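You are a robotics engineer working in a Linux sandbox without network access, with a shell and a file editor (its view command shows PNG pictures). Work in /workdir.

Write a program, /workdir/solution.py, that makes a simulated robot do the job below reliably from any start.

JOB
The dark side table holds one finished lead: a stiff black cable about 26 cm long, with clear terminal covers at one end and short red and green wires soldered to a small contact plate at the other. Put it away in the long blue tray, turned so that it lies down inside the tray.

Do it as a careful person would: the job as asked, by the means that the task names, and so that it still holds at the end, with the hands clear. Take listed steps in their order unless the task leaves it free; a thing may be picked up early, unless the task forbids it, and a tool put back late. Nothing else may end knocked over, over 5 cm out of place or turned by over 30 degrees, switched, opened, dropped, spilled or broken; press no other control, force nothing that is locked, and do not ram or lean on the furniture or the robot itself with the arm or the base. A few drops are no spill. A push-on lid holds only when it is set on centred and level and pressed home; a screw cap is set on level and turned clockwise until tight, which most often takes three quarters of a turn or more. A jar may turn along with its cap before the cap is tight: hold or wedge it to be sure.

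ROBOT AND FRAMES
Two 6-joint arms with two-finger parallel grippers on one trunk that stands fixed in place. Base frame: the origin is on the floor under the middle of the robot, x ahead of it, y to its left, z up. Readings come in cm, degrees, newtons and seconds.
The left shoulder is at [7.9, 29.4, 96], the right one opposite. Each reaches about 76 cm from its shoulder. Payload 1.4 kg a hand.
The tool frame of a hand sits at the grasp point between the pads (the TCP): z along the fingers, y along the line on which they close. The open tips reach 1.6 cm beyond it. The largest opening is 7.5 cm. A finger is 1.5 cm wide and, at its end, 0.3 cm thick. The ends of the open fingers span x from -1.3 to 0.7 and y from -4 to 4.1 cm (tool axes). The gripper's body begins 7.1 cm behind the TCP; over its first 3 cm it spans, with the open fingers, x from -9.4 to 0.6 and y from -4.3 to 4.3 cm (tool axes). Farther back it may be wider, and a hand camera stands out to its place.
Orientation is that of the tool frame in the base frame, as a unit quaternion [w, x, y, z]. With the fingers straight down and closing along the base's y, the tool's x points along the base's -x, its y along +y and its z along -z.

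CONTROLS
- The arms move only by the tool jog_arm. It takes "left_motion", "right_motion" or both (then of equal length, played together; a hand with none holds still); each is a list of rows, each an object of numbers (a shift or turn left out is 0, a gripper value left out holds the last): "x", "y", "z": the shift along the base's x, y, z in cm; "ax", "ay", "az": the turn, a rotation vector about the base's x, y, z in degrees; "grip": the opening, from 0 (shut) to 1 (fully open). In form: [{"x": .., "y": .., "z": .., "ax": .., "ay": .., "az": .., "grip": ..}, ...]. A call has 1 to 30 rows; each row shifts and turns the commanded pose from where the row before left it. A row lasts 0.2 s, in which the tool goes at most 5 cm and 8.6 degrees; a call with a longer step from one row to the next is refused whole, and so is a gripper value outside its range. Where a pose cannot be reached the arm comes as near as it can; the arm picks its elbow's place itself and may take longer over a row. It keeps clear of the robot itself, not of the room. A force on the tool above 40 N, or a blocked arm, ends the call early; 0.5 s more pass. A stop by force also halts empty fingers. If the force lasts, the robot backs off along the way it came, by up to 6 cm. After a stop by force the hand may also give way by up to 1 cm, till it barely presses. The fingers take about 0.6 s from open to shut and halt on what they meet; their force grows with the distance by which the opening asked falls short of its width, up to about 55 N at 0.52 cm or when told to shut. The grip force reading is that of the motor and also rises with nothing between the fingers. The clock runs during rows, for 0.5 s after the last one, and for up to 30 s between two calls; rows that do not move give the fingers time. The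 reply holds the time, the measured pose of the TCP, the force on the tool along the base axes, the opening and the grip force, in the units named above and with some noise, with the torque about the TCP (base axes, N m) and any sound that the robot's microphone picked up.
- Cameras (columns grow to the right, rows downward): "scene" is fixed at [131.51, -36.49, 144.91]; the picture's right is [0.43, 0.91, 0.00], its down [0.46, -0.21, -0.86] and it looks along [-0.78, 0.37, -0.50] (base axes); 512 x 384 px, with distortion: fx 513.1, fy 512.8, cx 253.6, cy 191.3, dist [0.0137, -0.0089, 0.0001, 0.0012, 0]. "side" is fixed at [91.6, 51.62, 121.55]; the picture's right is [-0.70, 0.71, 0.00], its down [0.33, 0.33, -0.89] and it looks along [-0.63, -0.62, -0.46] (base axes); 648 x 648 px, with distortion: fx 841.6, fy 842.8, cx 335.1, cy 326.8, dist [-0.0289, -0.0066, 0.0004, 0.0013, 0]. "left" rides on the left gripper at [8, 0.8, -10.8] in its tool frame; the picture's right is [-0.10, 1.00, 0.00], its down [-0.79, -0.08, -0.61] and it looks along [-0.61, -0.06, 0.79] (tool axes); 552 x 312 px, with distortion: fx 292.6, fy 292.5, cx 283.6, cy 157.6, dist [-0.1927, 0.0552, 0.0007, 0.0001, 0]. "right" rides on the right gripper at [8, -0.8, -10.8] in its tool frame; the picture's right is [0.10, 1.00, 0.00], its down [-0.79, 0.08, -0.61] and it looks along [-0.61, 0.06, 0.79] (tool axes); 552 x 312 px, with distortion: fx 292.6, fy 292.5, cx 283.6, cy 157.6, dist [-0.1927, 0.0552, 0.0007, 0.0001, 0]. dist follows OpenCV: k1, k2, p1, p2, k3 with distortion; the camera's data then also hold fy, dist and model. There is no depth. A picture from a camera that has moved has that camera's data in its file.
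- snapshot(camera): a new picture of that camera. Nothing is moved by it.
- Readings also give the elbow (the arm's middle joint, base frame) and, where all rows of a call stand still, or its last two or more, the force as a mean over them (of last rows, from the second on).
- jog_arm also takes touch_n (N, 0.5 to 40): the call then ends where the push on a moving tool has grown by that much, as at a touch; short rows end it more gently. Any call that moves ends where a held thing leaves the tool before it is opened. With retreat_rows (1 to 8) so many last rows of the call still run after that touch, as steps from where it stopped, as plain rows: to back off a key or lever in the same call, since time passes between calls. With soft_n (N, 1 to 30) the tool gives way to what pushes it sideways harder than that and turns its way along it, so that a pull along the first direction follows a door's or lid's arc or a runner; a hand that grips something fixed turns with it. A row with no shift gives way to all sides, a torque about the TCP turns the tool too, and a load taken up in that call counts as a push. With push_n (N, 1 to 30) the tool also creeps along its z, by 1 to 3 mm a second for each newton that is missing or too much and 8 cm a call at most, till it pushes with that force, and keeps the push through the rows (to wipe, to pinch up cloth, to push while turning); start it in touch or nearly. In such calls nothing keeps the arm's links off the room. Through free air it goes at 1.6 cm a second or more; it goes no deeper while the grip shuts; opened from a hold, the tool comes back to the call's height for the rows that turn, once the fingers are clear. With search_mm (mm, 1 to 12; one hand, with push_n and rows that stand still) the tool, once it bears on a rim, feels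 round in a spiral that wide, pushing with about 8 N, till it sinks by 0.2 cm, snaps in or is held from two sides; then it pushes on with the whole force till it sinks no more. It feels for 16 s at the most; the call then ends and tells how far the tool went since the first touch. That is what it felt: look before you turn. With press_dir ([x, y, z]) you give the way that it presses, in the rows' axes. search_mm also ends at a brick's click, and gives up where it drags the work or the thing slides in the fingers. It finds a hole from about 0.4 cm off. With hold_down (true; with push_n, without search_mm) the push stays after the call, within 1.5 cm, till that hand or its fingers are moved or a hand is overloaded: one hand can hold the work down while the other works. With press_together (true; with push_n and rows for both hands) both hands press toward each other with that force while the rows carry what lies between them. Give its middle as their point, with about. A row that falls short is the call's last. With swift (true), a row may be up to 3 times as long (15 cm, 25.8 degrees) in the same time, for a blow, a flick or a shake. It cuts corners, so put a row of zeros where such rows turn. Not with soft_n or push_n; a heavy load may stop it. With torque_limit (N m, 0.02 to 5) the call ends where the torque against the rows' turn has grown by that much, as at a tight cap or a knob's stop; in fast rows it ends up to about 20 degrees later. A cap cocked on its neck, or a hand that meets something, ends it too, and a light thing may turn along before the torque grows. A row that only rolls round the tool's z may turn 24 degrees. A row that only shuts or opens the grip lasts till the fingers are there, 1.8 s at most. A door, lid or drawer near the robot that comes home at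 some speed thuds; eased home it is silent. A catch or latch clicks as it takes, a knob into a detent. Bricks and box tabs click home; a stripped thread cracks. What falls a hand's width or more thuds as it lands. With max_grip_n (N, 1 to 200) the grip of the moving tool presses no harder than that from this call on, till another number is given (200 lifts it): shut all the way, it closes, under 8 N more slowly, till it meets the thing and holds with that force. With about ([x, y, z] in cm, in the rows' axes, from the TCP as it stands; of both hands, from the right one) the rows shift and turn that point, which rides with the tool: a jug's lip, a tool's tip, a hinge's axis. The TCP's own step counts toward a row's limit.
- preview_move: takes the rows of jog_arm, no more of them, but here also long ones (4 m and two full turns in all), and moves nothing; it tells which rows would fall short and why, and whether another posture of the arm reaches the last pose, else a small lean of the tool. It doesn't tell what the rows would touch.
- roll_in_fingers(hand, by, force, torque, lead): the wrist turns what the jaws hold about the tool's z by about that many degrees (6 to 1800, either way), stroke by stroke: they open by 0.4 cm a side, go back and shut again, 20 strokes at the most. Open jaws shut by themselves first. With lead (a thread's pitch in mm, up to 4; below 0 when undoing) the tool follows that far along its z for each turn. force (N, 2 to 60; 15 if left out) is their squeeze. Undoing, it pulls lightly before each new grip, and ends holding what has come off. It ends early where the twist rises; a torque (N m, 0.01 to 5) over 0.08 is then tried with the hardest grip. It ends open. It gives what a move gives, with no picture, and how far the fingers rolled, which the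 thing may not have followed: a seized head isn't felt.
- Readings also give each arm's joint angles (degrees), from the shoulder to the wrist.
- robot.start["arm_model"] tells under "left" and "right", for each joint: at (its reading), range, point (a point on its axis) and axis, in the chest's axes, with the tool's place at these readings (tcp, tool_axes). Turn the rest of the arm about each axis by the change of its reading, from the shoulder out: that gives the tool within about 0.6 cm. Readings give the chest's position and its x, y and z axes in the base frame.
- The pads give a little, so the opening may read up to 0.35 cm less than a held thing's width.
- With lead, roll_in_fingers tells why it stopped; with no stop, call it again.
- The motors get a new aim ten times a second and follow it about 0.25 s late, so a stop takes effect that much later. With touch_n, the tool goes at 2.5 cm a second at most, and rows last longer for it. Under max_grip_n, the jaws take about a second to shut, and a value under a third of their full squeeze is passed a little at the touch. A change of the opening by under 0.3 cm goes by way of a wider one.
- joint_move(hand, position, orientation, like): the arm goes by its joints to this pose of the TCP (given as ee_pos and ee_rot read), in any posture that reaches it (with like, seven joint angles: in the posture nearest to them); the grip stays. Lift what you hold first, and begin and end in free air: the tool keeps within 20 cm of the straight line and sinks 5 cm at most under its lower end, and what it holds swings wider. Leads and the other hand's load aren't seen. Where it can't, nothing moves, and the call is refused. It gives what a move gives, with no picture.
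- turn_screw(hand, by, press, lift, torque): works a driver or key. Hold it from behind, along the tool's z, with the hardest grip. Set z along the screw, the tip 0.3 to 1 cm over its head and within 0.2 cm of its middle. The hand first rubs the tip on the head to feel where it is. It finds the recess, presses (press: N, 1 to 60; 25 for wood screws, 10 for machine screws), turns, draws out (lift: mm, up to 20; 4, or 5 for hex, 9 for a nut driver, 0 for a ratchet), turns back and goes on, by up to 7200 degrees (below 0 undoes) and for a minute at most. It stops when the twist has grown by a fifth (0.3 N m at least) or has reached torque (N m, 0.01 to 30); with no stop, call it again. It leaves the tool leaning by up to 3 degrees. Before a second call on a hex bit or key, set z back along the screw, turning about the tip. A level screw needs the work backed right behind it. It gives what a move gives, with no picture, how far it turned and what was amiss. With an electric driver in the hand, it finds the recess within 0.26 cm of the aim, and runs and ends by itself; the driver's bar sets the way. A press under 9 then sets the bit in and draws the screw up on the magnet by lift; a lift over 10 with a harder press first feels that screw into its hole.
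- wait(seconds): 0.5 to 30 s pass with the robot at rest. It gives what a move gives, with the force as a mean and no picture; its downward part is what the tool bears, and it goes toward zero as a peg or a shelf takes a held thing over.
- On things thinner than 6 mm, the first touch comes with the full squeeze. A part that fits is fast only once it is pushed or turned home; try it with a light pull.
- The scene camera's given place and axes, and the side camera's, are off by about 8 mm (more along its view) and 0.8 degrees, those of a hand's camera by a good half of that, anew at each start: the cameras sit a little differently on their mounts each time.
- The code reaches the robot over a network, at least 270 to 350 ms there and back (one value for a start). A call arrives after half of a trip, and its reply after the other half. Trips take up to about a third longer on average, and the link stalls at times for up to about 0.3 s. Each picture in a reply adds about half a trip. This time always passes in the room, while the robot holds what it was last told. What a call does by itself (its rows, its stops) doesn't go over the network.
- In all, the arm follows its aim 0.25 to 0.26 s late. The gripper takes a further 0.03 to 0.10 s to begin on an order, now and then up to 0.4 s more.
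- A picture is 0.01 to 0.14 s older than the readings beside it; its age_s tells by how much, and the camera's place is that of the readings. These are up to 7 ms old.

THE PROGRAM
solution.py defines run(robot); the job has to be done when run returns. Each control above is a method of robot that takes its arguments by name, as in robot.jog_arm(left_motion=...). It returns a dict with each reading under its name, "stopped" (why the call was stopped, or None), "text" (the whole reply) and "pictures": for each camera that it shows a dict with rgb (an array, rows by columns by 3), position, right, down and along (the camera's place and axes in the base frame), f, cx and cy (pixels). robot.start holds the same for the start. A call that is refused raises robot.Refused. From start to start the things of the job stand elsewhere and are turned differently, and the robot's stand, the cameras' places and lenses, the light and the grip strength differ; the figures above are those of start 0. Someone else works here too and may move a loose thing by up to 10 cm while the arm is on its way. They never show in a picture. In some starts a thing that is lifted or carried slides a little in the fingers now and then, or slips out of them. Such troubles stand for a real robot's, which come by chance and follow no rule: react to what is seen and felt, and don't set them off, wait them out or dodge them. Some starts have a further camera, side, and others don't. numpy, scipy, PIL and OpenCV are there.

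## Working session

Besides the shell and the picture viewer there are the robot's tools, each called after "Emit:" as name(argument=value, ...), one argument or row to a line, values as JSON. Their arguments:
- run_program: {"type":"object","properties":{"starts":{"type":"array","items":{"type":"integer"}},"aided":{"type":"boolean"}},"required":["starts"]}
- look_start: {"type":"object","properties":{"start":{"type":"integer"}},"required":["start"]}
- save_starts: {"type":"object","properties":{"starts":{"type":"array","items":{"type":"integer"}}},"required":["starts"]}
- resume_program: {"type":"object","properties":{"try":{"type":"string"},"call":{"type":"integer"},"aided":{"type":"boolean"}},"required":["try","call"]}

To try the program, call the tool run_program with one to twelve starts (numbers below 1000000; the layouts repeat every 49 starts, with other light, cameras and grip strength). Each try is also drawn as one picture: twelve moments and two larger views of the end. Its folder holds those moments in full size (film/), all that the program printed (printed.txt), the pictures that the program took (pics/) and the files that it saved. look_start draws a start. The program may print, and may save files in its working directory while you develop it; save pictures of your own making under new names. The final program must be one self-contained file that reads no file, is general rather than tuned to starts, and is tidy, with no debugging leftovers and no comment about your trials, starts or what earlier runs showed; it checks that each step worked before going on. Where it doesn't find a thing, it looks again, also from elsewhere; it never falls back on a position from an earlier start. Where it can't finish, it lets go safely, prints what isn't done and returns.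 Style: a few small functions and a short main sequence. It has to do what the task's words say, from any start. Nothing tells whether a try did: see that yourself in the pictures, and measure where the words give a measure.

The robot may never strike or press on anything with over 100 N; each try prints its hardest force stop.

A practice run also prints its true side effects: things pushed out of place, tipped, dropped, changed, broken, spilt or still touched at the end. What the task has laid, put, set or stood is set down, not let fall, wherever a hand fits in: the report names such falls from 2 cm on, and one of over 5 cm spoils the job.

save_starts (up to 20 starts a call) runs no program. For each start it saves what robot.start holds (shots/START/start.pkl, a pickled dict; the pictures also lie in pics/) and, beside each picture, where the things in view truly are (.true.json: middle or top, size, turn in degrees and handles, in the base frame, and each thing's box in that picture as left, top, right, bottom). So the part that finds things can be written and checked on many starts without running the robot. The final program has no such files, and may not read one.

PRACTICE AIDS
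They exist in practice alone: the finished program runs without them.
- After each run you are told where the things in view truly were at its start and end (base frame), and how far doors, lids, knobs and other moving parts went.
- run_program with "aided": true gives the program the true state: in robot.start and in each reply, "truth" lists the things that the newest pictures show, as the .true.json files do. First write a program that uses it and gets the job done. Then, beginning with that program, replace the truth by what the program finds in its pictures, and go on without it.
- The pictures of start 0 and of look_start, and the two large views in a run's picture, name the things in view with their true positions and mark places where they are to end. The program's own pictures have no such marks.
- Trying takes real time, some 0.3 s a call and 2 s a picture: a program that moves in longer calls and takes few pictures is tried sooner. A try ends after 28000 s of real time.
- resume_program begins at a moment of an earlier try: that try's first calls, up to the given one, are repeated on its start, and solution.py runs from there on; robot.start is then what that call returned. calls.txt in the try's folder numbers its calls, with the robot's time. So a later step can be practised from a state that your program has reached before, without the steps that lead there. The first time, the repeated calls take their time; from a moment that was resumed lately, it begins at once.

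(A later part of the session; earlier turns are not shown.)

```bash
cd /workdir && cat src/a_vision.py
```

```text
"""Lay the finished lead down inside the long blue tray.

Lengths are in cm, angles in degrees. A thing's pose is [x, y, z, yaw, pitch, roll];
a hand's pose is [x, y, z, heading, lean, side], taken at the pinch between its fingertips.
"""
from itertools import product

import cv2
import numpy as np
from scipy.spatial.transform import Rotation

RNG = np.random.default_rng(0)

# The tray: its rim's outline, anticlockwise, with the outline's direction at each point.
TRAY_HALF, TRAY_HEIGHT, TRAY_FLOOR = np.array([17.1, 5.62]), 4.0, 0.4
RIM = np.array([(s * x, s * y, TRAY_HEIGHT) for s in (1, -1) for x, y in
                [*product(np.linspace(-15.3, 15.3, 20), [-TRAY_HALF[1]]),
                 *product([TRAY_HALF[0]], np.linspace(-3.8, 3.8, 10))]])
RIM_WAY = np.repeat([[1, 0, 0], [0, 1, 0], [-1, 0, 0], [0, -1, 0]], [20, 10, 20, 10], 0)

# The lead: its centre line about its middle, from the terminal covers to the contact plate.
LEAD_LINE = np.array([[-12.7, -1.45, 0.7], [-10.2, -1.0, 0.8], [-9, -0.93, 0.5], [-7, -0.56, 0.38],
                      [-5, -0.25, 0.22], [-3, -0.04, 0.1], [-1, 0.04, 0.02], [1, -0.05, 0],
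                      [3, -0.23, 0.03], [5, -0.45, 0.15], [7.5, -0.67, 0.45], [8.2, -0.7, 0.7],
                      [11, -0.92, 1.2], [12.7, -1.0, 1.1]])
LEAD_ROLLS = (0, -120)
CABLE_RADIUS = 0.3
CABLE_X = np.linspace(-9.3, 7.4, 22)
WIRE_X = np.array([-10.6, -10.0, 8.1, 8.7, 9.4, 10.1, 10.7])
END_X = np.array([11.4, 12.0])

# The robot: places on the hand are in tool axes.
HANDS = ("right", "left")
ARM_BASE = {"left": np.array([6.0, 30, 96]), "right": np.array([6.0, -30, 96])}
PARKED = {"left": np.array([28.0, 42, 100, 0, 0, 0]), "right": np.array([26.0, -24, 100, 0, 0, 0])}
UPPER_ARM, FOREARM, WRIST_LINK = 26.4, 25.22, 7.4
WRIST = np.array([-4.4, 0, -16.63])
PINCH = np.array([0.2, 0, 1.3])
FINGER = np.array([[0.7, 0, 1.6], [0.7, 0.3, 1.6], [-1.3, 0, 1.6], [-9.4, 0, -7.1], [0.6, 2.6, -6.2], [0.6, 2.6, -9]])
PALM = np.array([[0.6, y, z] for y in (-4.3, 4.3) for z in (-6.8, -9.5)])
FULL_OPENING = 7.5

# Where the table top is searched for, and how high above it the hand works.
WORK_AREA = np.array([55.0, -5, 76, 0, 0, 0])
CARRY_HEIGHT, HOVER_HEIGHT, LOOK_HEIGHT = 5.8, 4.0, 18.0
UP = np.array([0, 0, 1.0, 0, 0, 0])


# ------------------------------------------------------------------ geometry

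def wrap(angle, span=360):
    return (angle + span / 2) % span - span / 2


def rotations(order, angles):
    matrices = Rotation.from_euler(order, angles.reshape(-1, 3), degrees=True).as_matrix()
    return matrices.reshape(angles.shape + (3,))


def placed(points, pose):
    """A thing's points in the base frame, for one pose or many."""
    return points @ rotations("ZYX", pose[..., 3:]).swapaxes(-1, -2) + pose[..., None, :3]


def seen_from(pose, points):
    return (points - pose[:3]) @ rotations("ZYX", pose[3:])


def lead_points(x):
    return np.stack([np.interp(x, LEAD_LINE[:, 0], column) for column in LEAD_LINE.T], -1)


def tool_axes(pose):
    return rotations("ZXY", pose[..., [3, 5, 4]] * [1, 1, -1] + [0, 0, 180])


def beyond_rim(tray, points):
    """How far points lie outside the tray's rim, seen from above; below 0 within it."""
    over = np.abs(seen_from(tray, points)[..., :2]) - TRAY_HALF
    return np.linalg.norm(over.clip(0), axis=-1) + over.max(-1).clip(max=0)


# ------------------------------------------------------------------ pictures

def project(pic, points):
    """Pixel columns, rows and pixels per cm of points in the base frame."""
    axes = np.array([pic["right"], pic["down"], pic["along"]], np.float32)
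    x, y, depth = np.moveaxis((points - pic["position"]).astype(np.float32) @ axes.T, -1, 0)
    depth = np.maximum(depth, 0.1)
    x, y = x / depth, y / depth
    k1, k2, p1, p2, k3 = map(float, pic.get("dist", np.zeros(5)))
    r = np.minimum(x * x + y * y, 2.5)
    bend = 1 + r * (k1 + r * (k2 + r * k3))
    u = pic["cx"] + pic["f"] * (x * bend + 2 * p1 * x * y + p2 * (r + 2 * x * x))
    v = pic["cy"] + pic.get("fy", pic["f"]) * (y * bend + 2 * p2 * x * y + p1 * (r + 2 * y * y))
    return u, v, pic["f"] / depth


def rays(pic, pixels):
    lens = np.array([[pic["f"], 0, pic["cx"]], [0, pic.get("fy", pic["f"]), pic["cy"]], [0, 0, 1]])
    flat = cv2.undistortPoints(pixels[:, None].astype(float), lens, pic.get("dist"))[:, 0]
    return flat @ [pic["right"], pic["down"]] + pic["along"]


def turned(pic, turn, pivot):
    """The picture with its camera turned about a point."""
    axes = {key: turn.apply(pic[key]) for key in ("right", "down", "along")}
    return {**pic, **axes, "position": pivot + turn.apply(pic["position"] - pivot)}


def finger_mask(pic, pose, opening):
    """The pixels on and next to the fingers in their own camera's picture."""
    mask = np.zeros(pic["rgb"].shape[:2], np.uint8)
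    finger = FINGER + [0, opening / 2, 0]
    for part in (finger, finger * [1, -1, 1], PALM):
        u, v, _ = project(pic, pose[:3] + (part - PINCH) @ tool_axes(pose).T)
        cv2.fillConvexPoly(mask, cv2.convexHull(np.c_[u, v].astype(np.int32)), 1)
    return cv2.dilate(mask, np.ones((17, 17))) > 0


def colours(pic):
    return cv2.split(cv2.GaussianBlur(pic["rgb"].astype(np.float32), (0, 0), 0.65))


def across(pic, layer, poses, points, ways, offsets):
    """A layer's values at offsets (cm, px) across a line on a thing; NaN outside the picture."""
    both = project(pic, placed(np.r_[points, points + 0.3 * ways], poses))
    (u, u2), (v, v2), (scale, _) = (np.split(c, 2, -1) for c in both)
    length = np.hypot(u2 - u, v2 - v) + 1e-6
    du, dv = (v - v2) / length, (u2 - u) / length
    return [cv2.remap(layer, u + (cm * scale + px) * du, v + (cm * scale + px) * dv, cv2.INTER_LINEAR,
                      borderValue=np.nan) for cm, px in offsets]


def evolve(score, poses, jitter, rounds=25, keep=40, brood=300):
    """Improve a set of poses by differential evolution. Gives the best ones, best first."""
    values = score(poses)
    for n in range(rounds):
        best = np.argsort(-values)[:keep]
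        a, b, c = poses[RNG.choice(best, (3, brood))]
        young = a + 0.6 * (b - c) + RNG.normal(size=a.shape) * jitter * 0.87 ** n
        poses, values = np.r_[poses[best], young], np.r_[values[best], score(young)]
    return poses[np.argsort(-values)[:keep]]


def fit_tray(pic, guess, doubt):
    """Fit the tray's rim about a guess. Gives the pose and the share of the rim that shows."""
    red, _, blue = colours(pic)
    layer = np.minimum(blue, 3 * (blue - red)).clip(0)
    layer /= max(np.percentile(layer, 99.5), 100)
    layer[pic.get("fingers", False)] = np.nan

    def edge(poses, cm):
        inner, outer = across(pic, layer, poses, RIM, RIM_WAY, [(-cm, -1.2), (cm, 1.2)])
        return np.nan_to_num((inner - outer).clip(0, 0.6) - 0.3 * (outer > 0.7) - 0.3 * (inner < 0.2))

    def score(cm):
        return lambda poses: edge(poses, cm).mean(1) - 0.003 * (((poses - guess) / doubt) ** 2).sum(1)

    poses = guess + RNG.normal(size=(20000, 6)) * doubt * RNG.choice([0.3, 1], (20000, 1))
    jitter = np.minimum(np.divide(doubt, 2), [0.6, 0.6, 0.5, 2, 1.5, 1.5])
    poses = evolve(score(0.4), poses, jitter, rounds=8, keep=100, brood=800)
    pose = evolve(score(0.0), poses, jitter, rounds=30)[0]
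    return pose, (edge(pose[None], 0.0) > 0.15).mean()


def lead_layers(pic):
    """How dark each pixel is, and how much it has of the wires' red or green."""
    r, g, b = colours(pic)
    grey = (r + g + b) / 3
    colour = np.maximum(r - 2 * g + np.minimum(g, b), np.minimum(g - r, 2.5 * (g - b))).clip(0)
    return -np.log(grey + 10), colour / (cv2.GaussianBlur(grey, (0, 0), 4) + 30)


def ridge(pic, layer, poses, x, half_width=CABLE_RADIUS):
    """How far a layer stands out from both sides at places x along the lead."""
    points = lead_points(x)
    offsets = [(-half_width - 0.3, -1.5), (half_width + 0.3, 1.5)] + [(k * half_width, 0) for k in (-0.6, 0, 0.6)]
    left, right, *middle = across(pic, layer, poses, points, lead_points(x + 1) - points, offsets)
    return np.nan_to_num(np.max(middle, 0) - np.maximum(left, right))


def lead_evidence(pic, layers, poses):
    """How much shows at these poses of the black cable, of the coloured wires, and of covers and plate."""
    dark, colour = layers
    cable = np.tanh(ridge(pic, dark, poses, CABLE_X) / 0.35).clip(-0.2).mean(1)
    tint = np.tanh(ridge(pic, colour, poses, np.r_[CABLE_X[[0, -2, -1]], WIRE_X]) / 0.25).clip(0)
    ends = np.c_[ridge(pic, -dark, poses, -END_X, 1.1), ridge(pic, dark, poses, END_X, 1.3)]
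    return cable, tint[:, 3:].mean(1) - 0.3 * tint[:, :3].mean(1), np.tanh(ends / 0.5).mean(1)


def lead_seeds(pic, colour, z, roll):
    """Poses at height z that have one of their wire ends on a coloured spot of the picture."""
    spots = cv2.GaussianBlur(cv2.morphologyEx(colour, cv2.MORPH_TOPHAT, np.ones((15, 15))), (0, 0), 1)
    v, u = np.nonzero(spots == cv2.dilate(spots, np.ones((9, 9))))
    way = rays(pic, np.c_[u, v][np.argsort(-spots[v, u])])
    ends = pic["position"] + way * (z + 0.9 - pic["position"][2]) / np.minimum(way[:, 2:], -1e-3)
    ends = ends[np.linalg.norm(ends[:, :2] - WORK_AREA[:2], axis=1) < 45][:25]
    turns = np.array([[0, 0, 0, yaw, 0, roll] for yaw in np.arange(0, 360, 2.0)])
    offsets = placed(lead_points([-10.2, 9.4]), turns).swapaxes(0, 1)
    return np.reshape([np.c_[end - offset, turns[:, 3:]] for offset in offsets for end in ends], (-1, 6))


def fit_lead(pic, tray, guess=None):
    """The lead's pose in a picture, or None. With a guess it is sought only near that."""
    layers = lead_layers(pic)
    z = tray[2] + CABLE_RADIUS

    def score(poses):
        cable, wires, ends = lead_evidence(pic, layers, poses)
        odd = (poses[:, 2] - z) ** 2 + (poses[:, 4] / 2) ** 2
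        odd += np.min([((poses[:, 5] - roll) / 25) ** 2 for roll in LEAD_ROLLS], 0)
        if guess is not None:
            odd += (((poses - guess) / [4, 4, 4, 10, 10, 20]) ** 2).sum(1)
        return cable + 0.8 * wires + 0.3 * ends - 0.02 * odd

    if guess is None:
        groups = [lead_seeds(pic, layers[1], z, roll) for roll in LEAD_ROLLS]
    else:
        groups = [guess + RNG.normal(size=(5000, 6)) * [1.5, 1.5, 0.4, 4, 1, 5]]
    poses = np.array([evolve(score, seeds, [0.5, 0.5, 0.2, 2, 0.5, 8])[0] for seeds in groups if len(seeds)])
    if not len(poses):
        return None
    pose = poses[np.argmax(score(poses))]
    cable, wires, _ = lead_evidence(pic, layers, pose[None])
    note("lead fit", pose, cable, wires)  # DEV
    return pose if cable[0] > 0.5 and wires[0] > (0.4 if guess is None else 0.15) else None
```

```bash
cd /workdir && cat src/b_plan.py && cat src/c_act.py && cat src/z_dev.py && cat build.py
```

```text
# ------------------------------------------------------------------ planning

# A grip is (place along the lead, which of its ends the hand faces, lean toward that end).
GRIPS = np.array(list(product(np.arange(-6, 6.0), (1, -1), (-10, -5, 0, 5, 10, 15, 20, 24, 28, 32))))
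GRIP_COST = ((GRIPS[:, 0] / 3) ** 2 + (GRIPS[:, 2] / 15) ** 2 + (np.abs(GRIPS[:, 2] - 10).clip(14) - 14) ** 2 / 16)
SIDES = np.array([0, -5, 5, -10, 10, -15, 15, -20, 20])
STOPOVER_COST = 6.0


def unwound(hand, heading):
    """The heading as the wrist reaches it without passing its stop."""
    ahead = -ARM_BASE[hand][1]
    return ahead + wrap(heading - ahead)


def reach_left(hand, poses):
    """How many cm of stretch the arm has to spare at these poses; below 0 also near a wrist joint's stop."""
    axes = tool_axes(poses)
    x, y, z = np.moveaxis(poses[..., :3] - ARM_BASE[hand] + axes @ (WRIST - PINCH), -1, 0)
    swing = np.arctan2(y, x)[..., None]
    outward = np.cos(swing) * axes[..., 0, :] + np.sin(swing) * axes[..., 1, :]
    sideways = np.cos(swing) * axes[..., 1, :] - np.sin(swing) * axes[..., 0, :]
    pitch = np.arctan2(outward[..., 2], -axes[..., 2, 2])
    out, up = np.hypot(x, y) - 2 - WRIST_LINK * np.sin(pitch), z + WRIST_LINK * np.cos(pitch)
    span = np.hypot(out, up)
    fold = np.arccos(((span ** 2 + FOREARM ** 2 - UPPER_ARM ** 2) / (2 * span * FOREARM)).clip(-1, 1))
    bend = 76.2 + np.degrees(np.arctan2(up, out) - fold - pitch)
    roll = np.degrees(np.arctan2(sideways[..., 0], sideways[..., 1]))
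    return np.min([UPPER_ARM + FOREARM - span, (88 - np.abs(bend)) / 4, (118 - np.abs(roll)) / 8], 0)


def holds(hand, leads, tray, side_scale):
    """The hand's pose and its cost for each of these lead poses and each grip."""
    x, facing, lean = GRIPS.T
    points = placed(lead_points(x), leads)
    way = placed(lead_points(x + facing), leads) - placed(lead_points(x - facing), leads)
    heading = unwound(hand, np.degrees(np.arctan2(way[..., 1], way[..., 0])))
    poses = np.concatenate([points, np.stack([heading, lean - facing * leads[:, 4:5], 0 * heading], -1)], -1)
    poses = poses[..., None, :] + np.outer(SIDES, [0, 0, 0, 0, 0, 1])
    spare = np.minimum(reach_left(hand, poses), reach_left(hand, poses + CARRY_HEIGHT * UP))
    cost = (SIDES / side_scale) ** 2 + (2 - spare).clip(0) ** 2 + np.where(spare < 0.4, np.inf, 0)
    cramped = (5 - np.abs(beyond_rim(tray, points) + 0.3)).clip(0) ** 2
    best = cost.argmin(-1)[..., None, None]
    return np.take_along_axis(poses, best, -2)[..., 0, :], cost.min(-1) + cramped


def tray_goals(lead, tray):
    """Poses of the lead on the tray's floor, and their costs."""
    bow = placed(lead_points([-12.0, 12.0]), lead * [0, 0, 0, 0, 0, 1])[:, 1].mean() / 2
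    options = np.array(list(product((0, 180), np.arange(-2, 2.1, 0.5))))
    points = [(shift, bow if flip else -bow, TRAY_FLOOR + CABLE_RADIUS) for flip, shift in options]
    turns = [(tray[3] + flip, 0, lead[5]) for flip, _ in options]
    return np.c_[placed(np.array(points), tray), turns], 1.5 * options[:, 1] ** 2


def stopovers(lead, tray):
    """Poses of the lead on the table between where it lies and where the tray stands, clear of the tray."""
    spots = [a + share * (b - a) for a in placed(lead_points([-5.0, 0, 5]), lead)[:, :2]
             for b in placed(np.array([[-7.0, 0, 0], [0, 0, 0]]), tray)[:, :2] for share in (0.15, 0.3, 0.45)]
    poses = np.array([[*spot, tray[2] + CABLE_RADIUS, tray[3] + turn, 0, lead[5]]
                      for spot in spots for turn in range(0, 360, 20)])
    return poses[beyond_rim(tray, placed(LEAD_LINE, poses)).min(1) > 3]


def best_put(hand, lead, tray, goals, goal_cost):
    """For each grip, the hand's pose at the best of these goals, and its cost."""
    poses, cost = holds(hand, goals, tray, 12)
    cost += goal_cost[:, None]
    return poses[cost.argmin(0), np.arange(len(GRIPS))], cost.min(0)


def plan(lead, tray, in_use=None):
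    """The cheapest way to bring the lead to the tray, if need be by way of a stopover on the table.

    Gives (hand, grip, pose to pick at, pose at the stopover or None), or None if it is out of reach.
    """
    to_tray = {hand: best_put(hand, lead, tray, *tray_goals(lead, tray)) for hand in HANDS}
    picks = {hand: [part[0] for part in holds(hand, lead[None], tray, 7)] for hand in HANDS}

    def cheapest(puts):
        totals = {hand: GRIP_COST + picks[hand][1] + puts[hand][1] + 1.5 * (hand != in_use)
                  + ((puts[hand][0] - picks[hand][0])[:, 3] / 90) ** 2 for hand in HANDS}
        hand = min(HANDS, key=lambda h: totals[h].min())
        grip = totals[hand].argmin()
        return totals[hand][grip], hand, grip, picks[hand][0][grip], puts[hand][0][grip]

    cost, hand, grip, pick, _ = cheapest(to_tray)
    note("plan direct", cost, hand, GRIPS[grip], pick, _)  # DEV
    stops = stopovers(lead, tray)
    if cost > 2 * STOPOVER_COST and len(stops):
        onward = np.min([GRIP_COST + holds(h, stops, tray, 7)[1] + to_tray[h][1] for h in HANDS], (0, 2))
        detour, *steps = cheapest({h: best_put(h, lead, tray, stops, onward + STOPOVER_COST) for h in HANDS})
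        note("plan detour", detour, steps[0], GRIPS[steps[1]], *steps[2:])  # DEV
        if detour < cost:
            return steps
    return (hand, grip, pick, None) if np.isfinite(cost) else None


# ------------------------------------------------------------------ moving and looking

class Rig:
    """The robot, its latest readings, and what the pictures have told so far."""

    def __init__(self, robot):
        self.robot, self.reading = robot, robot.start
        self.fixed_cameras = [name for name in ("scene", "side") if name in robot.start["pictures"]]
        self.pressed = dict.fromkeys(HANDS, 0.0)
        self.tilt = dict.fromkeys(HANDS, Rotation.identity())
        self.offset = {}
        self.scene_tray = self.tray = None

    def pose(self, hand):
        w, x, y, z = self.reading[hand + "_ee_rot"]
        turn = Rotation.from_quat([x, y, z, w])
        heading, side, tip = (turn * Rotation.from_euler("y", np.pi)).as_euler("ZXY", degrees=True)
        return np.r_[self.reading[hand + "_ee_pos"] + turn.apply(PINCH), unwound(hand, heading), -tip, side]

    def opening(self, hand):
        return self.reading[hand + "_opening"]

    def holding(self, hand):
        return 0.2 < self.opening(hand) < 1.6

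    def jog(self, hand, rows):
        """Play the rows; False if they were cut short."""
        for first in range(0, len(rows), 30):
            self.reading = self.robot.jog_arm(**{hand + "_motion": rows[first:first + 30]})
            if self.reading["stopped"]:
                return False
        return True

    def picture(self, camera):
        return self.robot.snapshot(camera=camera)["pictures"][camera]


def move(rig, hand, goal, speed=3.0, within=None, opening=None):
    """Go to a pose in a straight line, at so many cm a row; with a tolerance, trim what is left."""
    for _ in range(3):
        start = rig.pose(hand) - rig.pressed[hand] * UP
        rig.pressed[hand] = 0.0
        count = 1 + int(1.6 * max(np.linalg.norm((goal - start)[:3]) / speed, np.linalg.norm((goal - start)[3:]) / 7))
        path = start + np.outer(1 - np.cos(np.linspace(0, np.pi, count + 1)), goal - start) / 2
        axes = tool_axes(path)
        turns = Rotation.from_matrix(axes[1:] @ axes[:-1].swapaxes(1, 2)).as_rotvec(degrees=True)
        steps = np.c_[np.diff(path[:, :3] - axes @ PINCH, axis=0), turns]
        rows = [dict(zip(("x", "y", "z", "ax", "ay", "az"), step.tolist())) for step in steps]
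        if opening is not None:
            rows[0]["grip"] = opening / FULL_OPENING
        done = rig.jog(hand, rows)
        note("move", hand, goal, "err", rig.pose(hand) - goal, rig.reading["stopped"])  # DEV
        if not done or within is None or np.linalg.norm((rig.pose(hand) - goal)[:3]) < within:
            break
    return done


def set_opening(rig, hand, opening):
    rig.jog(hand, [{"grip": opening / FULL_OPENING}])


def touch_down(rig, hand, lowest):
    """Sink in small steps till the hand no longer follows. False if it gets to the lowest height instead."""
    start, lag = rig.pose(hand)[2], 0.0
    for sunk in np.arange(0.8, start - lowest + 1.5, 0.8):
        before = rig.pose(hand)[2]
        done = rig.jog(hand, [{"z": -0.4}, {"z": -0.4}])
        now = rig.pose(hand)[2]
        lag = sunk - (start - now)
        note("sink", now, lag, rig.reading[hand + "_force"])  # DEV
        if not done or (lag > 1.0 and before - now < 0.15):
            rig.pressed[hand] = (lag - 0.4) * done
            return True
    return False


def track_tray(rig):
    """Find the tray in the scene camera's picture; False if too little of it shows. Also gives the picture."""
    pic = rig.picture("scene")
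    if rig.scene_tray is None:
        tray, share = fit_tray(pic, WORK_AREA, [14, 14, 1.2, 60, 0.8, 0.8])
    else:
        tray, share = fit_tray(pic, rig.scene_tray, [6, 6, 0.05, 12, 0.05, 0.05])
    note("scene tray", tray, share)  # DEV
    if share > 0.35:
        rig.scene_tray = tray
    return pic


def look(rig, hand):
    """A picture from a hand, levelled by the tray's rim. Brings rig.tray up to date, as this hand meets it."""
    track_tray(rig)
    pose, pic = rig.pose(hand), rig.picture(hand)
    pic = turned({**pic, "fingers": finger_mask(pic, pose, rig.opening(hand))}, rig.tilt[hand], pose[:3])
    scene = rig.scene_tray * [1, 1, 0, 1, 0, 0] + WORK_AREA * UP
    doubt = np.array([1, 1, 0.7, 1.5, 1.5, 1.5]) * (1 if hand in rig.offset else 2)
    rig.tray = scene + rig.offset.get(hand, 0)
    tray, share = fit_tray(pic, rig.tray, doubt)
    note("hand tray", tray, share)  # DEV
    if share > 0.25:
        level = Rotation.align_vectors([[0, 0, 1]], [rotations("ZYX", tray[3:])[:, 2]])[0]
        pic, rig.tilt[hand] = turned(pic, level, pose[:3]), level * rig.tilt[hand]
        rig.tray = np.r_[pose[:3] + level.apply(tray[:3] - pose[:3]), tray[3], 0, 0]
        rig.offset[hand] = rig.tray - scene
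    note("look", hand, rig.tray, rig.tilt[hand].as_rotvec(degrees=True))  # DEV
    return pic


def viewpoint(hand, target, heading, back):
    """A pose from which the hand's camera overlooks the target, facing as near that heading as it can."""
    turn, lean, side, extra = np.array(list(product(range(-90, 91, 15), range(0, 51, 5), SIDES[:5], (0, 4, 8)))).T
    heading = unwound(hand, heading + turn)
    back = back + 0.25 * lean + extra
    poses = np.c_[target[0] - back * np.cos(np.radians(heading)), target[1] - back * np.sin(np.radians(heading)),
                  np.full(len(back), target[2] + LOOK_HEIGHT), heading, lean, side]
    cost = (turn / 20) ** 2 + (lean / 15) ** 2 + (side / 7) ** 2 + (extra / 4) ** 2
    cost += 100 * (1 - reach_left(hand, poses)).clip(0) + 10 * (22 - poses[:, 0]).clip(0)
    return poses[cost.argmin()]


def rise(rig, hand):
    """Take a low hand up, clear of the tray and the lead."""
    pose = rig.pose(hand)
    height = WORK_AREA[2] + 11 - pose[2]
    if height > 1:
        home = ARM_BASE[hand][:2] - pose[:2]
        move(rig, hand, pose + height * np.r_[0.15 * home / np.linalg.norm(home), 1, 0, 0, 0], speed=2)


def park(rig, hand):
    if np.linalg.norm((rig.pose(hand) - PARKED[hand])[:3]) > 3:
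        rise(rig, hand)
        move(rig, hand, PARKED[hand])


def overlook(rig, hand, target, heading, back=12):
    """Bring this hand over the target, with the other one out of its way, and look."""
    park(rig, HANDS[hand == HANDS[0]])
    rise(rig, hand)
    move(rig, hand, viewpoint(hand, target, heading, back), opening=FULL_OPENING)
    return look(rig, hand)


# ------------------------------------------------------------------ the job

def survey(rig):
    """Roughly where the lead is, by the fixed cameras."""
    pics = [track_tray(rig)] + [rig.picture(name) for name in rig.fixed_cameras[1:]]
    if rig.tray is None:
        rig.tray = rig.scene_tray * [1, 1, 0, 1, 0, 0] + WORK_AREA * UP
    for pic in pics:
        lead = fit_lead(pic, rig.tray)
        if lead is not None:
            return lead
    return None


def lies_in_tray(lead, tray):
    return beyond_rim(tray, placed(LEAD_LINE, lead)).max() < -0.3


def pick_up(rig, hand, lead, grip, pose):
    """Pinch the cable and lift it. Gives the lead's pose and the pinch's height on the table, or None."""
    room = abs(beyond_rim(rig.tray, pose[:3]) + 0.3)
    move(rig, hand, pose + HOVER_HEIGHT * UP, opening=np.clip(2 * room - 5, 2.6, 4.5))
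    lead = fit_lead(look(rig, hand), rig.tray, lead)
    if lead is None:
        return None
    poses, cost = holds(hand, lead[None], rig.tray, 7)
    shift = poses[0, grip] - pose
    note("hover shift", shift)  # DEV
    if np.linalg.norm(shift[:2]) > 3:
        return None
    pose = pose + shift * [1, 1, 0, 1, 0, 0]
    pose[2] = rig.tray[2] + CABLE_RADIUS
    move(rig, hand, pose + 1.8 * UP, speed=1.2, within=0.5)
    if not touch_down(rig, hand, pose[2] - 2.5):
        return None
    floor = rig.pose(hand)[2]
    note("touch", floor - pose[2], rig.pose(hand))  # DEV
    set_opening(rig, hand, 0)
    note("shut", rig.opening(hand), rig.pose(hand))  # DEV
    if rig.holding(hand):
        move(rig, hand, np.r_[pose[:2], floor + CARRY_HEIGHT, pose[3:]], speed=1.2)
    return (lead, floor - rig.tray[2]) if rig.holding(hand) else None


def set_down(rig, hand, pose):
    move(rig, hand, pose + 1.5 * UP, speed=1.0)
    touch_down(rig, hand, pose[2] - 2)
    note("touch", rig.pose(hand) - pose, rig.opening(hand))  # DEV
    check(rig, hand)  # DEV
    set_opening(rig, hand, 2.6)


def carry_to_tray(rig, hand, lead, grip, floor):
    def target():
        pose = best_put(hand, lead * [1, 1, 1, 1, 0, 1], rig.tray, *tray_goals(lead, rig.tray))[0][grip]
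        pose[2] = rig.tray[2] + floor + TRAY_FLOOR
        return pose

    above = (CARRY_HEIGHT - TRAY_FLOOR) * UP
    for _ in range(4):
        move(rig, hand, target() + above, speed=2)
        if not rig.holding(hand):
            return None
        look(rig, hand)
        if np.linalg.norm((target() - rig.pose(hand))[:2]) < 1.5:
            break
    return target()


def put_away(rig):
    hand = None
    lead = survey(rig)
    for _ in range(8):
        if lead is None:
            lead = survey(rig)
            if lead is None:
                return "the lead was not found"
        steps = plan(lead, rig.tray, hand)
        if steps is None:
            return "the lead or the tray is out of reach"
        hand, grip, pose, stopover = steps
        lead = fit_lead(overlook(rig, hand, lead, pose[3]), rig.tray)
        if lead is None:
            continue
        if lies_in_tray(lead, rig.tray):
            return None
        steps = plan(lead, rig.tray, hand)
        if steps is None or steps[0] != hand or abs(steps[2][3] - pose[3]) > 90:
            continue
        hand, grip, pose, stopover = steps
        held = pick_up(rig, hand, lead, grip, pose)
        lead = None
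        if held is None:
            set_opening(rig, hand, 2.6)
            rise(rig, hand)
            continue
        if stopover is not None:
            stopover[2] = rig.tray[2] + held[1]
            move(rig, hand, stopover + CARRY_HEIGHT * UP, speed=2)
            set_down(rig, hand, stopover)
            park(rig, hand)
            continue
        pose = carry_to_tray(rig, hand, held[0], grip, held[1])
        if pose is not None:
            set_down(rig, hand, pose)
        heading = unwound(hand, rig.tray[3] + 180 * (abs(wrap(rig.tray[3] + ARM_BASE[hand][1])) > 90))
        lead = fit_lead(overlook(rig, hand, rig.tray, heading, back=14), rig.tray)
        if lead is not None and lies_in_tray(lead, rig.tray):
            return None
    return "the lead does not lie in the tray"


def run(robot):
    rig = Rig(robot)
    trouble = put_away(rig)
    for hand in HANDS:
        park(rig, hand)
    print(f"Not done: {trouble}." if trouble else "The lead lies in the tray.")


import pickle as _pk, time as _tm
np.set_printoptions(precision=1, suppress=True, linewidth=200)
_LOG = []; _OUT = []
def note(*a):
    _OUT.append(" ".join(f"{x:.2f}" if isinstance(x, (float, np.floating)) else (np.array2string(x, precision=2) if isinstance(x, np.ndarray) and x.size == 1 else str(x)) for x in a))
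    _LOG.append(("note", a))
def check(rig, hand):
    if "truth" in rig.robot.start: rig.picture("scene")
class _Rec:
    def __init__(s, r):
        s.r = r; s.Refused = r.Refused; s.start = dict(r.start); s.prev = None; s.n = 0
        if globals().get("_NOSIDE"): s.start["pictures"] = {k: v for k, v in r.start["pictures"].items() if k != "side"}
    def __getattr__(s, name):
        def f(**k):
            r = getattr(s.r, name)(**k); s.n += 1
            _LOG.append((name, k, r))
            if r.get("stopped"): note("STOPPED", s.n, r["stopped"])
            for line in r["text"].splitlines():
                if "sound" in line or "heard" in line: note("SOUND", s.n, line)
            if name == "snapshot" and "truth" in r:
                th = {t["name"]: t for t in r["truth"]}
                now = [(t["centre"], t["yaw"], t["tilt"]) if t else None for t in (th.get("soldered lead"), th.get("blue finished-work tray"))]
                if now != s.prev and now[0]: note("   TRUTH", s.n, *now); s.prev = now
            return r
        return f
_run = run
def run(robot):
    try:
        _run(_Rec(robot))
    finally:
        open("notes.txt", "w").write("\n".join(_OUT) + "\n")
        _pk.dump(_LOG, open("log.pkl", "wb"))
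import sys
s=''.join(open('src/'+f).read() for f in('a_vision.py','b_plan.py','c_act.py'))
if sys.argv[1]=='final':
    s=''.join(l for l in s.splitlines(True) if '# DEV' not in l)
else:
    s+=open('src/z_dev.py').read()
    for extra in sys.argv[2:]: s+='\n'+(open(extra).read() if extra.endswith('.py') else extra)+'\n'
open('solution.py','w').write(s);compile(s,'solution.py','exec');print(len(s.splitlines()),'lines')
```

```bash
cd /workdir && ls runs runs/005_start1 && cat runs/005_start1/notes.txt | cut -c1-260
```

```text
runs:
004_start0
005_start1
005_start3

runs/005_start1:
calls.txt
film
film.png
log.pkl
notes.txt
pics
printed.txt
solution.py
   TRUTH 1 ([41.5, -7.5, 77.2], 52.0, 56) ([55.5, -12.4, 78.0], -135.0, 0)
scene tray [ 54.1 -12.4  76.3  45.   -0.4   0.3] 1.00
lead fit [38.5 -6.6 76.  57.4 -0.3 -3.9] [0.98] [0.89]
plan direct 2.16 right [-1.  1. 10.] [37.9 -7.4 76.1 57.1 10.3  0. ] [ 53.  -12.7  76.7  44.8  10.    0. ]
move left [ 28.  42. 100.   0.   0.   0.] err [-0.  -0.   0.  -0.1  0.2  0.5] None
move right [ 31.9 -16.7  94.   57.1   0.    0. ] err [ 0.  -0.1 -0.2 -0.5 -0.6  0.6] None
scene tray [ 54.1 -12.4  76.3  45.1  -0.4   0.3] 1.00
hand tray [ 56.9 -12.6  76.8  37.8  -0.7  -3.9] 0.48
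look right [ 56.  -11.8  75.8  37.8   0.    0. ] [2.7 3.  0. ]
lead fit [ 40.9  -4.1  78.1  51.5  -3.  -10.9] [0.8] [0.95]
plan direct 1.17 right [-1.  1. 15.] [40.3 -4.8 78.  51.1 18.   0. ] [ 54.9 -12.   76.5  37.3  15.    0. ]
move right [40.3 -4.8 82.  51.1 18.   0. ] err [-0.  -0.2  0.5  0.   0.4 -1.1] None
scene tray [ 54.1 -12.4  76.3  45.   -0.4   0.3] 1.00
hand tray [56.4 -9.6 75.9 39.8 -5.   2.2] 0.47
look right [ 56.1 -10.2  75.6  39.8   0.    0. ] [-2.2  5.4 -0.2]
lead fit [ 40.7  -1.9  75.5  51.2   0.5 -13.7] [0.82] [0.71]
hover shift [-0.2  2.2 -2.6 -0.4 -3.4  0. ]
move right [40.1 -2.7 77.7 50.7 18.   0. ] err [0.  0.  0.1 0.5 0.2 0.2] None
sink 77.29 0.30 [-1.7, -2.2, 3.4]
sink 77.22 1.03 [-0.9, -1.8, 6.9]
touch 1.34 [40.2 -2.4 77.2 51.2 18.5  0.1]
shut 0.45 [40.1 -2.1 77.2 51.2 18.8  0.8]
move right [40.1 -2.7 83.  50.7 18.   0. ] err [-0.3 -0.4 -1.7 -0.1 -1.6  0.3] None
move right [ 55.  -10.4  83.   39.3  15.   -5. ] err [ 0.1  0.4  1.   0.3  1.1 -0.6] None
   TRUTH 16 ([54.0, -13.8, 84.2], 46.0, 49) ([55.5, -12.4, 78.0], -135.0, 0)
scene tray [ 54.2 -12.3  76.3  44.9  -0.4   0.3] 0.92
   TRUTH 17 ([54.0, -13.9, 84.2], 46.0, 49) ([55.5, -12.4, 78.0], -135.0, 0)
hand tray [56.5 -9.9 77.  40.1 -0.9 -0.3] 0.35
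look right [56.4 -9.9 77.  40.1  0.   0. ] [-2.6  6.3 -0.2]
move right [ 55.4 -10.2  80.5  39.6  15.   -5. ] err [ 0.2 -0.1  0.4 -0.3  0.3 -0.1] None
sink 80.32 0.20 [2.9, 1.8, 1.4]
sink 79.52 0.20 [-5.5, -0.8, 1.8]
sink 78.65 0.13 [-0.2, 1.3, 0.6]
sink 78.03 0.31 [-5.3, -1.0, 2.8]
sink 77.77 0.85 [2.2, 2.0, 2.0]
sink 77.52 1.40 [3.9, 2.9, 4.7]
touch [ 1.4  0.4 -1.5 -0.6  3.  -0.9] 0.45
   TRUTH 25 ([55.7, -13.7, 77.8], 46.0, 48) ([56.4, -12.0, 78.0], -135.0, 0)
move right [ 55.6 -10.5  87.   38.9  17.9  -6.6] err [-1.4 -0.7 -3.   0.5 -4.1  1.4] None
move right [ 44.8 -19.8  95.   40.1   5.    0. ] err [ 0.2  0.4  0.3 -0.4  0.1 -0. ] None
   TRUTH 29 ([54.6, -13.7, 77.6], 46.0, 55) ([55.2, -11.8, 78.0], -135.0, 0)
scene tray [ 53.8 -11.7  76.3  44.7  -0.4   0.3] 1.00
hand tray [ 55.4 -11.7  76.3  39.8   0.9  -0.6] 0.83
look right [ 55.5 -11.4  76.5  39.8   0.    0. ] [-1.6  6.  -0.1]
lead fit [ 54.3 -12.   76.8  45.6  -0.1   6.1] [0.97] [0.88]
move right [ 26. -24. 100.   0.   0.   0.] err [ 0.2 -0.1  0.6  0.8  1.1  0.2] None
```

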